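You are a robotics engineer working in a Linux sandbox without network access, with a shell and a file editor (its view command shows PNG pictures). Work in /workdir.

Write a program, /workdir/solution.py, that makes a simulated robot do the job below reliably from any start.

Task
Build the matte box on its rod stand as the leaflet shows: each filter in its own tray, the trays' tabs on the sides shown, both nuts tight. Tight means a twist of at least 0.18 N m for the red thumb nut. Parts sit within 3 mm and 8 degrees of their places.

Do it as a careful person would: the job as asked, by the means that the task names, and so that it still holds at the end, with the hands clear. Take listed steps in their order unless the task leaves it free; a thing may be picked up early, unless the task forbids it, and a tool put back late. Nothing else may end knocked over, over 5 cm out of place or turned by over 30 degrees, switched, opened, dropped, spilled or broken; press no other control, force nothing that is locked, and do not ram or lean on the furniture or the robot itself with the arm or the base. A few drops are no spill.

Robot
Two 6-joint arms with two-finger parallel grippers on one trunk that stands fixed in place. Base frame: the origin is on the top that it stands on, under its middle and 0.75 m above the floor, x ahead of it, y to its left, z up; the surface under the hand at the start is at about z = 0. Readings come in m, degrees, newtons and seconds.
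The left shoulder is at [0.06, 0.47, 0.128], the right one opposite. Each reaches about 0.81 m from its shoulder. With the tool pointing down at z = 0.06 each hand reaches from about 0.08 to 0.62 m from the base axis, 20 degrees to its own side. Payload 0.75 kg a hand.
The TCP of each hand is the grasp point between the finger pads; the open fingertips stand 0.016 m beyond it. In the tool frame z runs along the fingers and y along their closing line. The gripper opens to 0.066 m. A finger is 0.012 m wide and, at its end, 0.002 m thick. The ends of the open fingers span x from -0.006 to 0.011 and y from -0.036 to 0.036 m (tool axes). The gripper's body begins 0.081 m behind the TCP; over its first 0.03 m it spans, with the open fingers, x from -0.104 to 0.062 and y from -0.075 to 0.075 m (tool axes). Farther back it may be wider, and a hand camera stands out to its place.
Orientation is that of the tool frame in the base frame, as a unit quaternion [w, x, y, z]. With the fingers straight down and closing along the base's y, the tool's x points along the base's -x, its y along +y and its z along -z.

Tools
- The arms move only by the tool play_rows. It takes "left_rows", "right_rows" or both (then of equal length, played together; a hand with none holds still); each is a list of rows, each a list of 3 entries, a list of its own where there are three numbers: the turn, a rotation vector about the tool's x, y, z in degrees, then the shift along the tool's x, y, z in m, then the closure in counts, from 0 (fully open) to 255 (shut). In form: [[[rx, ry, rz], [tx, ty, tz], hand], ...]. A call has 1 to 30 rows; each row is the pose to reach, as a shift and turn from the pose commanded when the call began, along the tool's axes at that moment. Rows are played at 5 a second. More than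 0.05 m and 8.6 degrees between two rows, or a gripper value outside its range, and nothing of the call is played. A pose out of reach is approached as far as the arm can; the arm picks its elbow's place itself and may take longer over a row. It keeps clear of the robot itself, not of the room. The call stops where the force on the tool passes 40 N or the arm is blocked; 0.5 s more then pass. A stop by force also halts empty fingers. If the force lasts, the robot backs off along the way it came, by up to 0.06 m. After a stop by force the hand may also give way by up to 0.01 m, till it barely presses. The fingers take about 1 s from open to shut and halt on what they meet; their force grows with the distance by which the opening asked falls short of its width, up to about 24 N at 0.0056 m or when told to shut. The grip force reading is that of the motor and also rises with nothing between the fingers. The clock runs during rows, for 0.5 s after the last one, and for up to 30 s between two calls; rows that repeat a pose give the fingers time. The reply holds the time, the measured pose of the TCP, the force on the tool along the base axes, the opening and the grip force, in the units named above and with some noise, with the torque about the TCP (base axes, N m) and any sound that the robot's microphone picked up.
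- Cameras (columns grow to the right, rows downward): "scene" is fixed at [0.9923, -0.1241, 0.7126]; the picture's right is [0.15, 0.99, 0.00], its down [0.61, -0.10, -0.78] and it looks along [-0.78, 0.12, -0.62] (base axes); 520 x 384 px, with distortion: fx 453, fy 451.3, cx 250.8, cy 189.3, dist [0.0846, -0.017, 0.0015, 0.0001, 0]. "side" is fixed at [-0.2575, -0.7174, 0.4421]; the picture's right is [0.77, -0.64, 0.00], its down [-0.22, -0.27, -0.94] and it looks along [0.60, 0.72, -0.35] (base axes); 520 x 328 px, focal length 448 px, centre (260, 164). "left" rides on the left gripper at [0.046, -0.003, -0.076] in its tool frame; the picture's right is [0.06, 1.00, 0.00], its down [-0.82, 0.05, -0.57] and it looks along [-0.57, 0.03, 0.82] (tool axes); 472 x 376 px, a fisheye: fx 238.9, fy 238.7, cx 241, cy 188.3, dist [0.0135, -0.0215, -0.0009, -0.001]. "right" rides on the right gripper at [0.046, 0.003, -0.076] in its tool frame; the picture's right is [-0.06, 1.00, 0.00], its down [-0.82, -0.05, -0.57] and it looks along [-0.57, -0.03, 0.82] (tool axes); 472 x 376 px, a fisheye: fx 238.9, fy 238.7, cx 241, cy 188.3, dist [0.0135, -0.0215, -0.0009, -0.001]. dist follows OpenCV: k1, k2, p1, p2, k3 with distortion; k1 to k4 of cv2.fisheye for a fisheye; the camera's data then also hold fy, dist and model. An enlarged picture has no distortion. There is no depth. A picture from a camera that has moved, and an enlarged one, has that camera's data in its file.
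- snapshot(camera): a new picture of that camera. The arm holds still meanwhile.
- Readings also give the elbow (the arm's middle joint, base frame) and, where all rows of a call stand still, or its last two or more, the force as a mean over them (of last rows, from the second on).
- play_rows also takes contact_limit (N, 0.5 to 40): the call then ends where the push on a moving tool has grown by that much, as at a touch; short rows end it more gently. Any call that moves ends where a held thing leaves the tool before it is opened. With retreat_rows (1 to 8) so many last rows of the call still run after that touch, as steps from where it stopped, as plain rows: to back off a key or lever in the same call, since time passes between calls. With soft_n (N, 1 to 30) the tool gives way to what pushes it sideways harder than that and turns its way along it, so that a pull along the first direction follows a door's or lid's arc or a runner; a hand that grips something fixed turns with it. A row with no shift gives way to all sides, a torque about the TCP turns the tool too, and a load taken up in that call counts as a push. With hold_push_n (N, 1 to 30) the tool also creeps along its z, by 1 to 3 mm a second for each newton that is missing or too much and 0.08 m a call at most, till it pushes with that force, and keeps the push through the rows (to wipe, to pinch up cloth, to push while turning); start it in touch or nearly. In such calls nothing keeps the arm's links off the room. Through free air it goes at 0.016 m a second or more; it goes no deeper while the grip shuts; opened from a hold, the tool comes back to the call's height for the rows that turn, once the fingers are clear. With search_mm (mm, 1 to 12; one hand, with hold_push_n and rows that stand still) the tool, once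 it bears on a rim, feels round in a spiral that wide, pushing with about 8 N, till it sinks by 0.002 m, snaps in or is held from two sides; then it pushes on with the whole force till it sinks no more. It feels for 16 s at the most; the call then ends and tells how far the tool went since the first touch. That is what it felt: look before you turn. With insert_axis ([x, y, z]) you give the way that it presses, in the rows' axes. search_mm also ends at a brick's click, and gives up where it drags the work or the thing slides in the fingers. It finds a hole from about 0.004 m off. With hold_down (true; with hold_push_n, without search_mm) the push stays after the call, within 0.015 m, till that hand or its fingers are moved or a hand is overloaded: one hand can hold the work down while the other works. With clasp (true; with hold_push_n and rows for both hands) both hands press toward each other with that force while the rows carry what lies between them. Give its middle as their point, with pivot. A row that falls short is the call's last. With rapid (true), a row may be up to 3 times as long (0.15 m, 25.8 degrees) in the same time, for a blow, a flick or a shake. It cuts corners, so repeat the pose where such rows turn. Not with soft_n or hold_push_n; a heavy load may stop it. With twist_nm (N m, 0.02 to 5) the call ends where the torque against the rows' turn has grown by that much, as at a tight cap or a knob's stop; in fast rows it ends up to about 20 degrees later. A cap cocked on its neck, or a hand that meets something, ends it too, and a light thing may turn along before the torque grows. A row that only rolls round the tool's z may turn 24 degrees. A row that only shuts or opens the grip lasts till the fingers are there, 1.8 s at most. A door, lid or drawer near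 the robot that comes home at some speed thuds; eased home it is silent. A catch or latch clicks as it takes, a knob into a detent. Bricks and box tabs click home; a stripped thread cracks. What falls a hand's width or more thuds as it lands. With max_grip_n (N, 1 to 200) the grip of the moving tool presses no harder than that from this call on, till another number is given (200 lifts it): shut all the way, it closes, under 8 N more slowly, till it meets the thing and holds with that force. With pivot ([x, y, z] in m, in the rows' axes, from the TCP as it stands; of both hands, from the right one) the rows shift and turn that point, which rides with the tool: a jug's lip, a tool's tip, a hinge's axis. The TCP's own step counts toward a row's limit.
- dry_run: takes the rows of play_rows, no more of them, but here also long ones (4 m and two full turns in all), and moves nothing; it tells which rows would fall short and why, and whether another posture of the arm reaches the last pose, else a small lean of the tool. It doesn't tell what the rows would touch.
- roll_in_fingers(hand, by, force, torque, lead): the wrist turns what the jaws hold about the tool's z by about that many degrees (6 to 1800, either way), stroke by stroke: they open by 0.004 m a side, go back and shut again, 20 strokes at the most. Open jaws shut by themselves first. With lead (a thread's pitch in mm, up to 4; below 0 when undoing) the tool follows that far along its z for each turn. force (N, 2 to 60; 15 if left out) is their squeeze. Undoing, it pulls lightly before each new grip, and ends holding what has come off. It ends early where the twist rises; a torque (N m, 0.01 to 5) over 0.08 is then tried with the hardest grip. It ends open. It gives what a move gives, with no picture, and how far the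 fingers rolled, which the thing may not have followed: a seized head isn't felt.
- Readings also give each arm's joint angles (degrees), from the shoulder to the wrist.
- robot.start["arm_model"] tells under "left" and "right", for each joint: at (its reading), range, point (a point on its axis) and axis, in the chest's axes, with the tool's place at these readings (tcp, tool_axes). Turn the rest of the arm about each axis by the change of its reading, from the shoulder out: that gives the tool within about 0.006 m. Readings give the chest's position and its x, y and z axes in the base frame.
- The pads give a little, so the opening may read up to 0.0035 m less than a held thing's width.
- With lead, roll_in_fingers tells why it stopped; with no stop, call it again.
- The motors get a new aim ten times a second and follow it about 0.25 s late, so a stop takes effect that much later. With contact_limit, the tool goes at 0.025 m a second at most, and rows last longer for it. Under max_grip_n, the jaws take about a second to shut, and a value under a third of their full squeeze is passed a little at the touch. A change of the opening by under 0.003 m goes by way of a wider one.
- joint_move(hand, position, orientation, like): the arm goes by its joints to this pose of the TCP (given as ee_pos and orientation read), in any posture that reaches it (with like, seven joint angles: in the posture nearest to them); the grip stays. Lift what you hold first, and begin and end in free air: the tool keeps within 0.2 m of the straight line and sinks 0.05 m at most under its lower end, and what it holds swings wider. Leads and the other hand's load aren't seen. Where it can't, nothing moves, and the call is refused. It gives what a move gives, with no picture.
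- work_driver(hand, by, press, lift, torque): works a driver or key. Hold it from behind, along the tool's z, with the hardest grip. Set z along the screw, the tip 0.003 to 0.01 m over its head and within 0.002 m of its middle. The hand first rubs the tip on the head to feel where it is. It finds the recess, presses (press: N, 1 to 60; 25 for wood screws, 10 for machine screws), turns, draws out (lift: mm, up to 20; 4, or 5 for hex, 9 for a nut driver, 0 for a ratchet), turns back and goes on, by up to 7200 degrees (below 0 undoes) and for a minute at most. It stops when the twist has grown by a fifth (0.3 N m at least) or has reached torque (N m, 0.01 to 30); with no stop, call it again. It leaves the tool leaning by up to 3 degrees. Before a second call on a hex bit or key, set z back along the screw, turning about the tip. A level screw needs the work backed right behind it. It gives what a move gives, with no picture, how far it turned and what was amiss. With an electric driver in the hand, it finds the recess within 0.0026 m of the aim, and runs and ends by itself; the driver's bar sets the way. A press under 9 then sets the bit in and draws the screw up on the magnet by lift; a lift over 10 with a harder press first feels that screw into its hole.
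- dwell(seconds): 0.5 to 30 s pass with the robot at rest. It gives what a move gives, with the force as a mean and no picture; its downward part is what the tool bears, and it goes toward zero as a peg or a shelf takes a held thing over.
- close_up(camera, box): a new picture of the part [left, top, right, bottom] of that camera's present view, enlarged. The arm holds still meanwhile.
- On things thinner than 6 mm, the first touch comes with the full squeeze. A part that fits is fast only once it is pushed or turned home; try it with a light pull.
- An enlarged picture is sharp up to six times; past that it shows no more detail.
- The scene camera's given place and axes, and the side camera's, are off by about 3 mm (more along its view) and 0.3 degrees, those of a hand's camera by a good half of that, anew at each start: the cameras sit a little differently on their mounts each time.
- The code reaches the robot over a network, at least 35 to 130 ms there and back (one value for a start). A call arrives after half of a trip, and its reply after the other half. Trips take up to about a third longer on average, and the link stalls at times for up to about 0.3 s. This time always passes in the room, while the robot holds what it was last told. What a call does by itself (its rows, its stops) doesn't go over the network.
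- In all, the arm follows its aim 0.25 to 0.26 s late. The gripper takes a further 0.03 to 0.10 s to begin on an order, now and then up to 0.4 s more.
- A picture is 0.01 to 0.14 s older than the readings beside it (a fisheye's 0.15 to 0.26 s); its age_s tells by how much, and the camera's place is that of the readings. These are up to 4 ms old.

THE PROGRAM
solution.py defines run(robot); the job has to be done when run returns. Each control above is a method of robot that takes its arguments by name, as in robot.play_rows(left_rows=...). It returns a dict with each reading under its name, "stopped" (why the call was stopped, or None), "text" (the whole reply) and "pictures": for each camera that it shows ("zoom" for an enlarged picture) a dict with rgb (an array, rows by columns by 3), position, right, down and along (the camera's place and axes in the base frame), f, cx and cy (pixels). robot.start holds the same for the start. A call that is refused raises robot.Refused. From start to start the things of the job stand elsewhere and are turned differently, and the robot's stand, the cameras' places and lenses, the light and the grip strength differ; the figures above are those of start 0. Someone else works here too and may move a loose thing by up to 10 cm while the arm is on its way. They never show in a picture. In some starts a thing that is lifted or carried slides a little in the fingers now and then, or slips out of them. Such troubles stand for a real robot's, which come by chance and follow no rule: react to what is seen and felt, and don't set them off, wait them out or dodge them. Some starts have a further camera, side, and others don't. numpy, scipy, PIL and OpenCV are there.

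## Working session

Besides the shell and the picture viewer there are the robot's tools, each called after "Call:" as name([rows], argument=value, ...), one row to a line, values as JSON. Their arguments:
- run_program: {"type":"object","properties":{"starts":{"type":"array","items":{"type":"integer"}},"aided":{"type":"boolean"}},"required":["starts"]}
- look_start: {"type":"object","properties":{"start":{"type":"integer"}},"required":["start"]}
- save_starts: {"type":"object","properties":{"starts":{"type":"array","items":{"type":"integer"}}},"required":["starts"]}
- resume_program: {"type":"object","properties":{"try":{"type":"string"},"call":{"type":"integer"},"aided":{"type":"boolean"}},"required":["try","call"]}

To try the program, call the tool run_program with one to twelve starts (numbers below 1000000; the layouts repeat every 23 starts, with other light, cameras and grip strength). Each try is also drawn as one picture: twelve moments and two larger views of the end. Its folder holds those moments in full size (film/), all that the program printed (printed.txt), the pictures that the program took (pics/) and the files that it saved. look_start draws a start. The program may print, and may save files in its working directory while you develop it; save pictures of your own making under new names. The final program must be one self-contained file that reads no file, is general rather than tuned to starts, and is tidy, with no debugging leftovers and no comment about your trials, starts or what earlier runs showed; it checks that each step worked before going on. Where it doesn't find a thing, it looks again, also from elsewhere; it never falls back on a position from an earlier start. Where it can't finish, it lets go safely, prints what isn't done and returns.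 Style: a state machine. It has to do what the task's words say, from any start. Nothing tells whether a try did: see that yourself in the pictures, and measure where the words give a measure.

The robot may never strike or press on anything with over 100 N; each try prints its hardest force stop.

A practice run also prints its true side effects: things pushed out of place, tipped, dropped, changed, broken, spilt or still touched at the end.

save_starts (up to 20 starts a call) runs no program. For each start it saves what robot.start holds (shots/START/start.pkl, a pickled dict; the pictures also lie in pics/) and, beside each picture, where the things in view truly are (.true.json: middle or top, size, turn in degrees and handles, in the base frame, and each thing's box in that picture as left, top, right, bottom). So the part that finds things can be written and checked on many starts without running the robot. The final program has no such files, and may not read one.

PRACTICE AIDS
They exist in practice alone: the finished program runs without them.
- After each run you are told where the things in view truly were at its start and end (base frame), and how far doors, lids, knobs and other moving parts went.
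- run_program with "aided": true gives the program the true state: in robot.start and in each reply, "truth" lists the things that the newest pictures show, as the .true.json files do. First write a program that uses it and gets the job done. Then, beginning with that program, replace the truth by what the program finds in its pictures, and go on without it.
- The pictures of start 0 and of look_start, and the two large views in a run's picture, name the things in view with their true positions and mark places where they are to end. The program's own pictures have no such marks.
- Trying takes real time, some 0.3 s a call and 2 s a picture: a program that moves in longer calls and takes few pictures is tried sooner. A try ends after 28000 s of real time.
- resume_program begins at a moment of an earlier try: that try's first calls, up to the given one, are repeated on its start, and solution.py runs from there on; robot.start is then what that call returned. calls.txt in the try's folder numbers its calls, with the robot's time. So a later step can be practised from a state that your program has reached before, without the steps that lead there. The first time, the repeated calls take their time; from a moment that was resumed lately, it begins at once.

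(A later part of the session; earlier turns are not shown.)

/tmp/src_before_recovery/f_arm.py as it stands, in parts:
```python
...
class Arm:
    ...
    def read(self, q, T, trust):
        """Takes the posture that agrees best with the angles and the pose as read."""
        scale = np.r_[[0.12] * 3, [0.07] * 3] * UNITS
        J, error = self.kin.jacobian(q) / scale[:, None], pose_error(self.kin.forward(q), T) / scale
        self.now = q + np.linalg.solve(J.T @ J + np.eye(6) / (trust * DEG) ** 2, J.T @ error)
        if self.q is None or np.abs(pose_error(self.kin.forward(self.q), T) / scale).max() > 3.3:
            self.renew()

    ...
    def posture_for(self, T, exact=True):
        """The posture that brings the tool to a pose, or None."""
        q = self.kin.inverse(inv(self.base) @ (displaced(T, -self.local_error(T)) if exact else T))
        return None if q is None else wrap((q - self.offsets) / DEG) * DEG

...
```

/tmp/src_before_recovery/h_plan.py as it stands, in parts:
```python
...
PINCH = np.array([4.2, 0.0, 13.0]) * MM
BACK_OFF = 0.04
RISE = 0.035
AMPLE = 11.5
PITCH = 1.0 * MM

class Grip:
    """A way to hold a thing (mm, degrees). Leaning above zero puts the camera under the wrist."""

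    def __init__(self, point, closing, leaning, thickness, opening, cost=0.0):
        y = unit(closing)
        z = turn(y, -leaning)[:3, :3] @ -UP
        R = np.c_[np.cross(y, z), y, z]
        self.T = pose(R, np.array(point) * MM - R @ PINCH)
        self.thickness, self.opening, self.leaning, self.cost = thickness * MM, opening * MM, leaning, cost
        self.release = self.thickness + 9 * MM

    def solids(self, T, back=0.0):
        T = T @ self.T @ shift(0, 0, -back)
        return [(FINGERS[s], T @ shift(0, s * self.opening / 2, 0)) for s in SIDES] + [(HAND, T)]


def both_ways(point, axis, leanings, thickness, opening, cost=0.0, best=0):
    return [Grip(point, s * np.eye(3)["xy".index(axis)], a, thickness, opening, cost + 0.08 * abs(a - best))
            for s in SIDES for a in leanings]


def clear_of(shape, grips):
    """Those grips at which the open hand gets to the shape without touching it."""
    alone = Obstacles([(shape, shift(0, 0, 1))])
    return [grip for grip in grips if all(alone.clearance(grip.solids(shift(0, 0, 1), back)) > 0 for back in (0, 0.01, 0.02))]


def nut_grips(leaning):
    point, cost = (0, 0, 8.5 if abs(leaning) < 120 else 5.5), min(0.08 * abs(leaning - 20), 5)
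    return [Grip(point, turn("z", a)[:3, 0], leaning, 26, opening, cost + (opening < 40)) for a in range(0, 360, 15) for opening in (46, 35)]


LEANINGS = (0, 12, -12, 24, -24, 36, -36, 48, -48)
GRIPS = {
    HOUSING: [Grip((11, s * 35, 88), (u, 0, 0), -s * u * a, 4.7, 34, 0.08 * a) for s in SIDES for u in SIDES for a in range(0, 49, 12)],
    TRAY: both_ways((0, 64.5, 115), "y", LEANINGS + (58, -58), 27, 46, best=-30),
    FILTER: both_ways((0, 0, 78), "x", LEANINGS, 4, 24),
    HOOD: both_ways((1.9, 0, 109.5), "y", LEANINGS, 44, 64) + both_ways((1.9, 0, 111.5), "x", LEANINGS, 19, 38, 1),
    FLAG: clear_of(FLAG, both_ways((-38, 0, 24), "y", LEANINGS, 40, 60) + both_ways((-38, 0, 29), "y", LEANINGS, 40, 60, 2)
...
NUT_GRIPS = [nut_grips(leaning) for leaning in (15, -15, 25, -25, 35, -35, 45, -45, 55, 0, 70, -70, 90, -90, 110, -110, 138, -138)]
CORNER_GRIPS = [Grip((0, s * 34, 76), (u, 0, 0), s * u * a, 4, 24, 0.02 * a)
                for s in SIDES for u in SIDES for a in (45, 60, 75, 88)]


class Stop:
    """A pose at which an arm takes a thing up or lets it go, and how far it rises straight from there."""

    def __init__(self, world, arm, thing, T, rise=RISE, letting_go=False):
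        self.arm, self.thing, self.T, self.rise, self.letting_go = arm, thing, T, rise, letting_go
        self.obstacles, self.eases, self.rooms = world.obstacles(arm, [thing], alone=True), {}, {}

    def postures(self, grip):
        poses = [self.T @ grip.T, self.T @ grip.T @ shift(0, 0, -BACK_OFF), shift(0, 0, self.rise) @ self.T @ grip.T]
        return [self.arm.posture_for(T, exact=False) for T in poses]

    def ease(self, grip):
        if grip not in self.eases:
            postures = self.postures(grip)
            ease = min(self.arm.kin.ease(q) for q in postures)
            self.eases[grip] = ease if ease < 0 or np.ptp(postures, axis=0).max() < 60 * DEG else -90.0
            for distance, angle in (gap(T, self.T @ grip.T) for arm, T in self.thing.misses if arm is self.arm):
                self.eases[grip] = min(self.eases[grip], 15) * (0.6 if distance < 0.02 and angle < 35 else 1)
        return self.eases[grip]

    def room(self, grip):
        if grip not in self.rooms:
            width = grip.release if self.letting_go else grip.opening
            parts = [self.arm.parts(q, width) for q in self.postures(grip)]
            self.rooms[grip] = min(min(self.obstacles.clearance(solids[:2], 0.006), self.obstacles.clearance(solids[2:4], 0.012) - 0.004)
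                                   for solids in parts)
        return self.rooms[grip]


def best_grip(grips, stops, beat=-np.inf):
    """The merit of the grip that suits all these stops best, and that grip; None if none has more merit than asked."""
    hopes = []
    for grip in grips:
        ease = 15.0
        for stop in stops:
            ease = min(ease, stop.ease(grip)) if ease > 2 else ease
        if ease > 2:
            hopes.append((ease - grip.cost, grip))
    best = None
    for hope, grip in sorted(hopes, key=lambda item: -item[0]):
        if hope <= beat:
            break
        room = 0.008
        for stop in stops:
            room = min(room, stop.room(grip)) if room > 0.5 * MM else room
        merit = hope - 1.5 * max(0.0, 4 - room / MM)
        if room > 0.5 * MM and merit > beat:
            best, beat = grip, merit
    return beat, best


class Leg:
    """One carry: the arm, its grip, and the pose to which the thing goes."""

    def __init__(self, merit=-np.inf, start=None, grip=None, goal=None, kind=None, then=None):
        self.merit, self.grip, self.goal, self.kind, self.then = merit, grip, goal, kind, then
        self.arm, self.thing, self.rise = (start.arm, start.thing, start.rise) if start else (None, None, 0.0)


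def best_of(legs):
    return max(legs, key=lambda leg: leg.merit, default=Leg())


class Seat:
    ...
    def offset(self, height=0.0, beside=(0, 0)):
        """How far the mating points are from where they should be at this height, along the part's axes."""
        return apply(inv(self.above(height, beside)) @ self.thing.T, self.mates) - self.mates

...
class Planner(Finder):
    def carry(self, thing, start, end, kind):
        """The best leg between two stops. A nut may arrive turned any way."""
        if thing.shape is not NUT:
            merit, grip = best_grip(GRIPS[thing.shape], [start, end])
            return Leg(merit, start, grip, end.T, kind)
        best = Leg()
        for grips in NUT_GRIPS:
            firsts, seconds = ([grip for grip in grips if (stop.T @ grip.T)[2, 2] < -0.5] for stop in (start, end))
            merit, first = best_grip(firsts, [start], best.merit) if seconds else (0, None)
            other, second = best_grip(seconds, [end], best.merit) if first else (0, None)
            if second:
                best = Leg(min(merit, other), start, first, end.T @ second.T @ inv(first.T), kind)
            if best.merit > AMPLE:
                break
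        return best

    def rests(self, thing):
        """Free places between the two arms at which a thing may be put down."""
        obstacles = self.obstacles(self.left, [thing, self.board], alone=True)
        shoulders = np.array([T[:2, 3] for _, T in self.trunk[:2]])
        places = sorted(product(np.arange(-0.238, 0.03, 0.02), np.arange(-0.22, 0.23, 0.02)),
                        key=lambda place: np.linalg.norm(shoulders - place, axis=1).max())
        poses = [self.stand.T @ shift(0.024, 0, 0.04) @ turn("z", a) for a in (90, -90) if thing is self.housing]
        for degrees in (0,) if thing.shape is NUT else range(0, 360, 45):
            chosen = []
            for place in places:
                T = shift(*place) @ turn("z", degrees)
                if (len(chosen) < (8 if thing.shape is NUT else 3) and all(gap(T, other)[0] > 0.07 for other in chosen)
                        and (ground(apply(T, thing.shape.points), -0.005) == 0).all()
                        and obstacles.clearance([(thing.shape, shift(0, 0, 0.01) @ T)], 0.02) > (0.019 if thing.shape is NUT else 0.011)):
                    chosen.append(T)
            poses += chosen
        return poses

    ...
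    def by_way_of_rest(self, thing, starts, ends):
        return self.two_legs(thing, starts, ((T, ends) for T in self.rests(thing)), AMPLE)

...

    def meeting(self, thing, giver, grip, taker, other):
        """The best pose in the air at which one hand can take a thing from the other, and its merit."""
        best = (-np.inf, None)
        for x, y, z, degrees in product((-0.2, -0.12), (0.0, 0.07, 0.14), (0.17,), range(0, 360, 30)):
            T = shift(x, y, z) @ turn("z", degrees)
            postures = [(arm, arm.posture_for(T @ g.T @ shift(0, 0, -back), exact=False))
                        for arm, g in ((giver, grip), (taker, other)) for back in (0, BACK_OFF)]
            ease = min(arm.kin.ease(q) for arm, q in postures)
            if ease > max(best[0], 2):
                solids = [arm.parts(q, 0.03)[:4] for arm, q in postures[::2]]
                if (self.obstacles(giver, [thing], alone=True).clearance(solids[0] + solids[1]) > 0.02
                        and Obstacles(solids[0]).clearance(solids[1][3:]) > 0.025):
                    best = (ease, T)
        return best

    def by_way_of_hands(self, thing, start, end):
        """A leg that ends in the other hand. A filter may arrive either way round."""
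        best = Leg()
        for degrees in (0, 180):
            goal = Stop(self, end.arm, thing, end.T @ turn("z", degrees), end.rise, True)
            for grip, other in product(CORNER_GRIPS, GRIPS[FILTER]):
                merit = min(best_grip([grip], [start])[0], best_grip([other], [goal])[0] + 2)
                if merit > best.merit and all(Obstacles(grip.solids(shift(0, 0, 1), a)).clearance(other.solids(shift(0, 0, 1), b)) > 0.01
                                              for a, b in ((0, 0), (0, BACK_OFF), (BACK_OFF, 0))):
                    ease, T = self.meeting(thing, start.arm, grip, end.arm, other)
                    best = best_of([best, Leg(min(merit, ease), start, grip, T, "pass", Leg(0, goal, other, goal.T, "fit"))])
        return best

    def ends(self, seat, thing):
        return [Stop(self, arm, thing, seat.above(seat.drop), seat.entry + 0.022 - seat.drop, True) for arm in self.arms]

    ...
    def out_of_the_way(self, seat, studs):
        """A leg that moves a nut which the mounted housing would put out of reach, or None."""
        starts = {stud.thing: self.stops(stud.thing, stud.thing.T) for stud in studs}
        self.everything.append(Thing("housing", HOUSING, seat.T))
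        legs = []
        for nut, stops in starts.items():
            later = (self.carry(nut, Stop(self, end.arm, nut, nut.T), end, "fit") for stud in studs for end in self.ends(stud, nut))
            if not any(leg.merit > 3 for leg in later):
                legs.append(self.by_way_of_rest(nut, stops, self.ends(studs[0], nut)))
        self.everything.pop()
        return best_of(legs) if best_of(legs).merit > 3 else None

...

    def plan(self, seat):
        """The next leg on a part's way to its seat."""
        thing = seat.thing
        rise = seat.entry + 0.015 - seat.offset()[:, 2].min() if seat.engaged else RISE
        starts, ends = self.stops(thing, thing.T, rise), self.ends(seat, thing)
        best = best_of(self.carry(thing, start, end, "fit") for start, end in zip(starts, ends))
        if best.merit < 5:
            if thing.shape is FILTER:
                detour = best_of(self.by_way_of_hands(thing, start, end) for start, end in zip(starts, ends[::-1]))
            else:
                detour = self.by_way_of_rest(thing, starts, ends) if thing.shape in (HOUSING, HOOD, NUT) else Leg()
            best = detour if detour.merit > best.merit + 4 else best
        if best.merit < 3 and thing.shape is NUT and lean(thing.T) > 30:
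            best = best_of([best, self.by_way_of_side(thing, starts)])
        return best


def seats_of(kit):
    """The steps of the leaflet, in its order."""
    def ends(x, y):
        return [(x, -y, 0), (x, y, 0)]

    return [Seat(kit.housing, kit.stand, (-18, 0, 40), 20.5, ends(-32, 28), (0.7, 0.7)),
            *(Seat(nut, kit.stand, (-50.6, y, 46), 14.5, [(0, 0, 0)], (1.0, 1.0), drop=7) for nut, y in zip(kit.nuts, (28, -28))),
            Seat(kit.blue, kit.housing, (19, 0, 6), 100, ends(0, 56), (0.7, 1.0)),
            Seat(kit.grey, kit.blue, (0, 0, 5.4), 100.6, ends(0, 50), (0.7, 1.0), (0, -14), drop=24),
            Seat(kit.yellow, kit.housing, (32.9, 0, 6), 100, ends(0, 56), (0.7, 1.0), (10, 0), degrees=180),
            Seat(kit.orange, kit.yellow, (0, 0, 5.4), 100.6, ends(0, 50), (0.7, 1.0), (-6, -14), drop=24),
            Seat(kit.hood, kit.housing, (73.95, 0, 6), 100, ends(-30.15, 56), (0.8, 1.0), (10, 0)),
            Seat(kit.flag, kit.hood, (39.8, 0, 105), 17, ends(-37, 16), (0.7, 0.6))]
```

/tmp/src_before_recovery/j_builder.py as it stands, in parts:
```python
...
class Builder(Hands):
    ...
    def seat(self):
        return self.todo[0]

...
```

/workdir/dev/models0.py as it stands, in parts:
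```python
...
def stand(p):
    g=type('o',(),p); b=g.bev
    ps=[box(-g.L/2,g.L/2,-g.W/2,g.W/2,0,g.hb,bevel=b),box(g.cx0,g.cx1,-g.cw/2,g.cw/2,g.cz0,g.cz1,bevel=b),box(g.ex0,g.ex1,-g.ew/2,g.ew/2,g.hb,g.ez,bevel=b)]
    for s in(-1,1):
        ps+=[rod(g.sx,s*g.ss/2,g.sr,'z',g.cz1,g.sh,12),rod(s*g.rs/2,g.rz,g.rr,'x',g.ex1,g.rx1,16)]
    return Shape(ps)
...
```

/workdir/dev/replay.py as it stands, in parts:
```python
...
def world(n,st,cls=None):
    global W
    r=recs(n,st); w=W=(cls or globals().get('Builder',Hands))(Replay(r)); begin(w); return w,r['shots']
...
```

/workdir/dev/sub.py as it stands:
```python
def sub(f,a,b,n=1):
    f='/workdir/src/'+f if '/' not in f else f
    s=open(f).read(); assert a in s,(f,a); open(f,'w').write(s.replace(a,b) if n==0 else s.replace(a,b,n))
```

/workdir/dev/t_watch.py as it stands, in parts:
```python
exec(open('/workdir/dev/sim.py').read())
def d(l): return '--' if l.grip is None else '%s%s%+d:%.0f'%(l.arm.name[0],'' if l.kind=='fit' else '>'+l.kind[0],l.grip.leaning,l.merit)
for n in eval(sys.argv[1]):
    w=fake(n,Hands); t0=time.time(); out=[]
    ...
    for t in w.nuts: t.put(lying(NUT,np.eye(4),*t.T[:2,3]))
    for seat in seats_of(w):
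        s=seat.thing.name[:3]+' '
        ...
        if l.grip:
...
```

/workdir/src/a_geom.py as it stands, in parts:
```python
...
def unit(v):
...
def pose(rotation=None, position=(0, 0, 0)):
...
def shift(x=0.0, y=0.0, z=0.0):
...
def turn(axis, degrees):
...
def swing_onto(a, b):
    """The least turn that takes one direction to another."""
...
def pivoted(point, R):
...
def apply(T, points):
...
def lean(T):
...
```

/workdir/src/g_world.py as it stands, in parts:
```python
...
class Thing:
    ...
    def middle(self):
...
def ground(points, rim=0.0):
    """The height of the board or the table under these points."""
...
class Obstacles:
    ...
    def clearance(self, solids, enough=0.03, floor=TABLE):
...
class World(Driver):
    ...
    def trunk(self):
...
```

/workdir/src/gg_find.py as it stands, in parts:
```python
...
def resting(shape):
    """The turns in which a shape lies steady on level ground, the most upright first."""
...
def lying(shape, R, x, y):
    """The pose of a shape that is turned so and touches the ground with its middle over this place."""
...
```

```bash
cd /workdir; cat > /tmp/e6.py <<'EOF'
import sys; sys.path.insert(0,'/workdir/dev')
from sub import sub
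f='h_plan.py'
s=open('/workdir/src/'+f).read()
a=s.index('class Grip:'); b=s.index('def both_ways(')
s=s[:a]+'''class Grip:
    """A way to hold a thing (mm, degrees). Leaning above zero puts the camera under the wrist."""

    def __init__(self, point, closing, leaning, thickness, opening, cost=0.0, toward=-UP):
        y = unit(closing)
        self.way = turn(y, -leaning)[:3, :3] @ toward
        R = np.c_[np.cross(y, self.way), y, self.way]
        self.T = pose(R, np.array(point) * MM - R @ PINCH)
        self.thickness, self.opening, self.leaning, self.cost = thickness * MM, opening * MM, leaning, cost
        self.release = self.thickness + 9 * MM

    def backed(self, distance=BACK_OFF):
        return shift(*-distance * self.way) @ self.T

    def solids(self, T, back=0.0):
        T = T @ self.backed(back)
        return [(FINGERS[s], T @ shift(0, s * self.opening / 2, 0)) for s in SIDES] + [(HAND, T)]


class Scoop(Grip):
    """A way to come to a grip on a filter that lies with its x up: one finger goes under it and tilts it by an angle."""

    def __init__(self, grip, degrees):
        self.way, self.opening, pinch = grip.way, OPEN, apply(grip.T, PINCH)
        hinge = pinch + self.way * ((FILTER.points - pinch) @ self.way).max()
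        self.tilt = pivoted(hinge, turn(np.cross((1, 0, 0), self.way), degrees))
        while FILTER.distance([pinch - 0.013 * self.way])[0] < 0:
            pinch = pinch - 0.5 * MM * self.way
        tips = apply(self.tilt @ grip.T, [(PINCH[0], s * OPEN / 2, FINGERS[s].high[2]) for s in SIDES])
        self.T = shift(-8 * MM) @ shift(*pinch - tips[tips[:, 0].argmin()]) @ self.tilt @ grip.T

    def backed(self, distance=BACK_OFF):
        return shift(0.6 * max(distance - LAST_WAY, 0)) @ super().backed(distance)


'''+s[b:]
a=s.index('CORNER_GRIPS = ['); b=s.index('def best_grip(')
s=s[:a]+'''CORNER_GRIPS = [Grip((0, s * 34, 76), (u, 0, 0), s * u * a, 4, 24, 0.02 * a)
                for s in SIDES for u in SIDES for a in (45, 60, 75, 88)]
SPARE_GRIPS = {
    HOUSING: [Grip((x, 0, 3), (0, 0, u), a, 6, 30, 0.03 * abs(a), (-np.sign(x), 0, 0))
              for x in (-28, 31) for u in SIDES for a in LEANINGS if x < 0 or abs(a) < 30]
             + [Grip((36, s * 56, 90), (0, u, 0), -u * a, 8.5, 32, 2) for s in SIDES for u in SIDES for a in (0, 15, 30, 45)],
    TRAY: [Grip((-2.6 * np.sign(a), 64.5, 116), (0, u, 0), u * a, 27, 42) for u in SIDES for a in (38, -38, 48, -48, 58, -58, 70, -70, 90, -90)],
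    FILTER: CORNER_GRIPS,
    HOOD: both_ways((1.9, 0, 112), "y", (60, -60, 75, -75, 90, -90), 44, 64, -3),
    FLAG: clear_of(FLAG, both_ways((-38, 0, 27), "y", [s * a for s in SIDES for a in range(60, 181, 12)], 40, 58, -4)),
}
SHOVES = [Grip((-62, 0, 4 + 0.09 * abs(a)), (0, s, 0), s * a, 0, 42, 0.05 * abs(a)) for s in SIDES for a in (0, 10, -10, -20, -30)]


class Stop:
    """A pose at which an arm takes a thing up or lets it go, and how far it rises straight from there."""

    def __init__(self, world, arm, thing, T, rise=RISE, letting_go=False, scoop=0):
        self.arm, self.thing, self.T, self.rise, self.letting_go, self.scoop = arm, thing, T, rise, letting_go, scoop
        self.obstacles, self.eases, self.rooms = world.obstacles(arm, [thing], alone=True), {}, {}

    def way_to(self, grip):
        return Scoop(grip, self.scoop) if self.scoop else grip

    def postures(self, grip):
        way = self.way_to(grip)
        shut = way.tilt @ grip.T if self.scoop else grip.T
        poses = [self.T @ way.T, self.T @ way.backed(), shift(0, 0, self.rise) @ self.T @ shut]
        return [self.arm.posture_for(T, exact=False) for T in poses]

    def ease(self, grip):
        if grip not in self.eases:
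            postures = self.postures(grip)
            ease = min(self.arm.kin.ease(q) for q in postures)
            self.eases[grip] = ease if ease < 0 or np.ptp(postures, axis=0).max() < 60 * DEG else -90.0
            for distance, angle in (gap(T, self.T @ grip.T) for arm, T in self.thing.misses if arm is self.arm):
                self.eases[grip] = min(self.eases[grip], 15) * (0.6 if distance < 0.02 and angle < 35 else 1)
        return self.eases[grip]

    def room(self, grip):
        if grip not in self.rooms:
            width = grip.release if self.letting_go else self.way_to(grip).opening
            parts = [self.arm.parts(q, width) for q in self.postures(grip)]
            self.rooms[grip] = min(min(self.obstacles.clearance(solids[:2], 0.006), self.obstacles.clearance(solids[2:4], 0.012) - 0.004)
                                   for solids in parts)
        return self.rooms[grip]


'''+s[b:]
a=s.index('class Leg:'); b=s.index('def best_of(')
s=s[:a]+'''class Leg:
    """One carry: the stop that it starts from, the grip, and the pose to which the thing goes."""

    def __init__(self, merit=-np.inf, start=None, grip=None, goal=None, kind=None, then=None):
        self.merit, self.start, self.grip, self.goal, self.kind, self.then = merit, start, grip, goal, kind, then
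        self.arm, self.thing = (start.arm, start.thing) if start else (None, None)


'''+s[b:]
a=s.index('    def rests(self'); b=s.index('    def meeting(')
s=s[:a]+'''    def free_places(self, thing, postures, most):
        """Poses on the board between the two arms at which a thing may be put down in these postures."""
        obstacles, poses = self.obstacles(self.left, [thing, self.board], alone=True), []
        shoulders = np.array([T[:2, 3] for _, T in self.trunk[:2]])
        places = sorted(product(np.arange(-0.238, 0.03, 0.02), np.arange(-0.22, 0.23, 0.02)),
                        key=lambda place: np.linalg.norm(shoulders - place, axis=1).max())
        for R in postures:
            chosen, level = [], lying(thing.shape, R, 0, 0)
            for T in (shift(*place) @ level for place in places):
                if (len(chosen) < most and all(gap(T, other)[0] > 0.07 for other in chosen)
                        and (ground(apply(T, thing.shape.points), -0.005) == 0).all()
                        and obstacles.clearance([(thing.shape, T)], 0.02, -1) > (0.019 if thing.shape is NUT else 0.011)):
                    chosen.append(T)
            poses += chosen
        return poses

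    def rests(self, thing):
        """Poses in which a thing may be put down the right way up."""
        if thing in self.racks:
            return [self.racks[thing].T @ turn("z", a) for a in (0, 180)]
        if thing.shape is NUT:
            return self.free_places(thing, [np.eye(4)], 8)
        poses = [self.stand.T @ shift(0.024, 0, 0.04) @ turn("z", a) for a in (90, -90) if thing is self.housing]
        return poses + self.free_places(thing, [turn("z", a) @ resting(thing.shape)[0] for a in range(0, 360, 45)], 3)

    def side_rests(self, thing):
        """Poses in which a thing may be laid on its side, to be taken up again from another."""
        sides = [turn("y", 90)] if thing.shape is NUT else [R for R in resting(thing.shape) if 80 < lean(R) < 125]
        return [] if thing.shape is FILTER else self.free_places(thing, [turn("z", a) @ R for R in sides for a in range(0, 360, 45)], 2)

    def stops(self, thing, T, rise=RISE):
        return [Stop(self, arm, thing, T, rise) for arm in self.arms]

    def starts(self, thing, T, rise=RISE):
        """The stops at which a thing may be taken up. A fallen filter may be taken by any edge, and be scooped."""
        if thing.shape is not FILTER or lean(T) < 5:
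            return self.stops(thing, T, rise)
        poses = [T @ turn("z", 180 * (T[2, 0] < 0)) @ pivoted(FILTER.middle, turn("x", a)) for a in range(0, 360, 90)]
        return [Stop(self, arm, thing, T, scoop=angle) for angle in (0, 16, 30) for T in poses for arm in self.arms]

    def link(self, thing, starts, ends, kind):
        """The best leg from one of these stops to one of those. A filter may change hands on the way."""
        best = best_of(self.carry(thing, a, b, kind) for a, b in product(starts, ends) if a.arm is b.arm)
        if best.merit < 5 and thing.shape is FILTER:
            detour = best_of(self.by_way_of_hands(thing, a, b, kind) for a, b in product(starts, ends) if a.arm is not b.arm)
            best = detour if detour.merit > best.merit + 4 else best
        return best

    def by_way_of_rests(self, thing, starts, ends):
        """The first of the fewest and easiest legs that lead to these ends by way of rests."""
        waiting, goals, best = [self.stops(thing, T) for T in self.rests(thing)], [(np.inf, ends)], Leg()
        for depth in range(3):
            reached = []
            for stops in waiting:
                worth = max(min(bound, self.link(thing, stops, goal, "rest").merit + 1) for bound, goal in goals)
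                reached.append((worth, stops))
                if worth - 4 * depth > best.merit:
                    leg = self.link(thing, starts, stops, "rest")
                    leg.merit = min(leg.merit, worth) - 4 * depth
                    best = best_of([best, leg])
                if best.merit > AMPLE - 8 * depth:
                    return best
            if best.merit > 3:
                break
            goals = sorted(reached, key=lambda item: -item[0])[:6]
            waiting = [stops for worth, stops in reached if worth < 7]
            waiting += [self.stops(thing, T) for T in self.side_rests(thing)] if depth == 0 else []
            if not waiting or not goals:
                break
        return best

    def shove(self, thing, a, b):
        """The best leg that pushes a lying filter from one place to another with the fingertips."""
        frame = shift(*a) @ turn("z", np.arctan2(*(b - a)[::-1]) / DEG)
        frame = shift(0, 0, ground(apply(frame, (-0.06, 0, 0)))) @ frame
        poses = [frame @ shift(way) for way in np.linspace(0, np.linalg.norm(b - a) + 5 * MM, 4)]
        legs = []
        for arm in self.arms:
            stops = [Stop(self, arm, thing, T) for T in poses]
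            merit, grip = best_grip(SHOVES, stops)
            legs.append(Leg(merit, stops[0], grip, poses[-1], "shove"))
        return best_of(legs)

    def by_way_of_edge(self, thing):
        """A leg that shoves a lying filter toward where it juts out over the board's edge, and can be scooped."""
        R = swing_onto(thing.T[:3, 0] * np.sign(thing.T[2, 0]), UP) @ pose(thing.T[:3, :3])
        origin, axes, flat = thing.middle[:2], 0.01 * R[:2, 1:3], lying(FILTER, R, 0, 0)
        obstacles = self.obstacles(self.left, [thing, self.board], alone=True)

        def place(cell):
            return origin + axes @ (cell.real, cell.imag)

        @cache
        def margins(cell):
            inside = (BOARD.high[:2] - np.abs(place(cell))).min()
            return np.array([inside - 0.014, obstacles.clearance([(FILTER, shift(*place(cell)) @ flat)], 0.004, -1) - 0.003])

        steps = [complex(*step) for step in product((-1, 0, 1), repeat=2) if any(step)]
        paths, seen, tried = [(step, [0]) for step in steps if self.shove(thing, origin, place(2 * step)).grip], {0}, []
        for _ in range(3):
            longer = []
            for step, path in paths:
                cell = path[-1] + step
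                while (margins(cell) >= np.minimum(0, margins(0) + 0.2 * MM * abs(cell) - MM)).all():
                    longer += [path + [cell]] * (cell not in seen)
                    seen.add(cell)
                    cell += step
            for path in sorted(longer, key=lambda path: np.abs(np.diff(path)).sum()):
                end = path[-1]
                if 0 <= margins(end)[0] < 0.014 and margins(end)[1] >= 0 and all(abs(end - other) > 4 for other in tried):
                    tried.append(end)
                    starts = self.starts(thing, shift(*place(end)) @ flat)[-8:]
                    if max(best_grip(GRIPS[FILTER] + CORNER_GRIPS, [start])[0] for start in starts) > 6:
                        leg = self.shove(thing, origin, place(path[1] * min(1, 15 / abs(path[1]))))
                        if leg.grip:
                            return leg
            paths = list(product(steps, longer))
        return Leg()

'''+s[b:]
a=s.index('    def by_way_of_hands('); b=s.index('    def ends(')
s=s[:a]+'''    def by_way_of_hands(self, thing, start, end, kind):
        """A leg that ends in the other hand. A filter may arrive either way round."""
        best = Leg()
        for degrees in (0, 180) if best_grip(CORNER_GRIPS, [start])[1] else ():
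            goal = Stop(self, end.arm, thing, end.T @ turn("z", degrees), end.rise, True)
            for grip, other in product(CORNER_GRIPS, GRIPS[FILTER]):
                merit = min(best_grip([grip], [start])[0], best_grip([other], [goal])[0] + 2)
                if merit > best.merit and all(Obstacles(grip.solids(shift(0, 0, 1), a)).clearance(other.solids(shift(0, 0, 1), b)) > 0.01
                                              for a, b in ((0, 0), (0, BACK_OFF), (BACK_OFF, 0))):
                    ease, T = self.meeting(thing, start.arm, grip, end.arm, other)
                    best = best_of([best, Leg(min(merit, ease), start, grip, T, "pass", Leg(0, goal, other, goal.T, kind))])
        return best

'''+s[b:]
a=s.index('    def plan(self, seat)'); b=s.index('def seats_of(')
s=s[:a]+'''    def plan(self, seat):
        """The next leg on a part's way to its seat."""
        thing = seat.thing
        rise = seat.entry + 0.015 - seat.offset()[:, 2].min() if seat.engaged else RISE
        starts, ends = self.starts(thing, thing.T, rise), self.ends(seat, thing)
        best = self.link(thing, starts, ends, "fit")
        if best.merit < 5:
            detour = self.by_way_of_rests(thing, starts, ends)
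            best = detour if detour.merit > best.merit + 4 else best
        if best.merit < 1 and thing.shape is FILTER and lean(thing.T) > 5:
            best = best_of([self.by_way_of_edge(thing), best])
        return best


'''+s[b:]
s=s.replace('self.by_way_of_rest(nut,','self.by_way_of_rests(nut,')
s=s.replace('''            merit, grip = best_grip(GRIPS[thing.shape], [start, end])
''','''            toppled = max(lean(start.T), lean(end.T)) > 40
            merit, grip = best_grip(GRIPS[thing.shape] + SPARE_GRIPS[thing.shape] * toppled, [start, end])
''')
s=s.replace('BACK_OFF = 0.04\n','BACK_OFF = 0.04\nLAST_WAY = 0.022\n')
open('/workdir/src/'+f,'w').write(s)
EOF
python3 /tmp/e6.py; cat dev/t_plan.py; (python3 dev/t_watch.py "range(0,23,2)" > /tmp/w0.txt 2>&1 &  python3 dev/t_watch.py "range(1,23,2)" > /tmp/w1.txt 2>&1; wait); cat /tmp/w0.txt /tmp/w1.txt | sort -n
```

```text
exec(open('/workdir/dev/sim.py').read())
def d(l): return '--' if l.grip is None else '%s%s%+d:%.0f%s'%(l.arm.name[0],'' if l.kind=='fit' else '>'+l.kind[0],l.grip.leaning,l.merit,'(%d,%d,%d)'%(*(l.goal[:2,3]/MM),heading(l.goal)) if l.kind!='fit' else '')+(' %+d f%d'%(l.then.grip.leaning,abs(wrap(heading(l.then.goal)+90))>90) if l.then else '')
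for n in eval(sys.argv[1]):
    w=fake(n,Planner); t0=time.time(); out=[]
    if 'top flag' in truth(n): w.flag.put(lying(FLAG,turn('z',heading(w.flag.T))@turn('y',truth(n)['top flag']['tilt']),*apply(w.flag.T,[0,0,.024])[:2]))
    for t in w.nuts: t.put(lying(NUT,np.eye(4),*t.T[:2,3]))
    for seat in seats_of(w):
        for k in range(2):
            l=w.plan(seat); out.append(seat.thing.name[:3]+' '+d(l))
            if l.kind!='rest': break
            seat.thing.put(l.goal)
        seat.thing.put(seat.T)
    print(n,np.round(w.B[:2,3]*1000),'|'.join(out),'%.0fs'%(time.time()-t0),flush=True)
                                                 ~~~~~~~~~~~~~~~~~~~~~~~~~^~~~~~~~~
                                                 ~~~~~~~~~~~~~~~~~~~~~~~~~^~~~~~~~~
                   ~~~~~~~~~~^^^^^^^^^^^^^^^^^^^
                   ~~~~~~~~~~^^^^^^^^^^^^^^^^^^^
    best = best_of(self.carry(thing, a, b, kind) for a, b in product(starts, ends) if a.arm is b.arm)
    best = best_of(self.carry(thing, a, b, kind) for a, b in product(starts, ends) if a.arm is b.arm)
    best = best_of(self.carry(thing, a, b, kind) for a, b in product(starts, ends) if a.arm is b.arm)
    best = best_of(self.carry(thing, a, b, kind) for a, b in product(starts, ends) if a.arm is b.arm)
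    best = self.link(thing, starts, ends, "fit")
    best = self.link(thing, starts, ends, "fit")
    l=w.plan(seat); s+=d(l)
    l=w.plan(seat); s+=d(l)
    merit, grip = best_grip(GRIPS[thing.shape] + SPARE_GRIPS[thing.shape] * toppled, [start, end])
    merit, grip = best_grip(GRIPS[thing.shape] + SPARE_GRIPS[thing.shape] * toppled, [start, end])
    return max(legs, key=lambda leg: leg.merit, default=Leg())
    return max(legs, key=lambda leg: leg.merit, default=Leg())
  File "/workdir/dev/t_watch.py", line 10, in <module>
  File "/workdir/dev/t_watch.py", line 10, in <module>
  File "/workdir/src/h_plan.py", line 153, in best_of
  File "/workdir/src/h_plan.py", line 153, in best_of
  File "/workdir/src/h_plan.py", line 226, in carry
  File "/workdir/src/h_plan.py", line 226, in carry
  File "/workdir/src/h_plan.py", line 281, in <genexpr>
  File "/workdir/src/h_plan.py", line 281, in <genexpr>
  File "/workdir/src/h_plan.py", line 281, in link
  File "/workdir/src/h_plan.py", line 281, in link
  File "/workdir/src/h_plan.py", line 420, in plan
  File "/workdir/src/h_plan.py", line 420, in plan
Traceback (most recent call last):
Traceback (most recent call last):
TypeError: can't multiply sequence by non-int of type 'numpy.bool'
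TypeError: can't multiply sequence by non-int of type 'numpy.bool'
```

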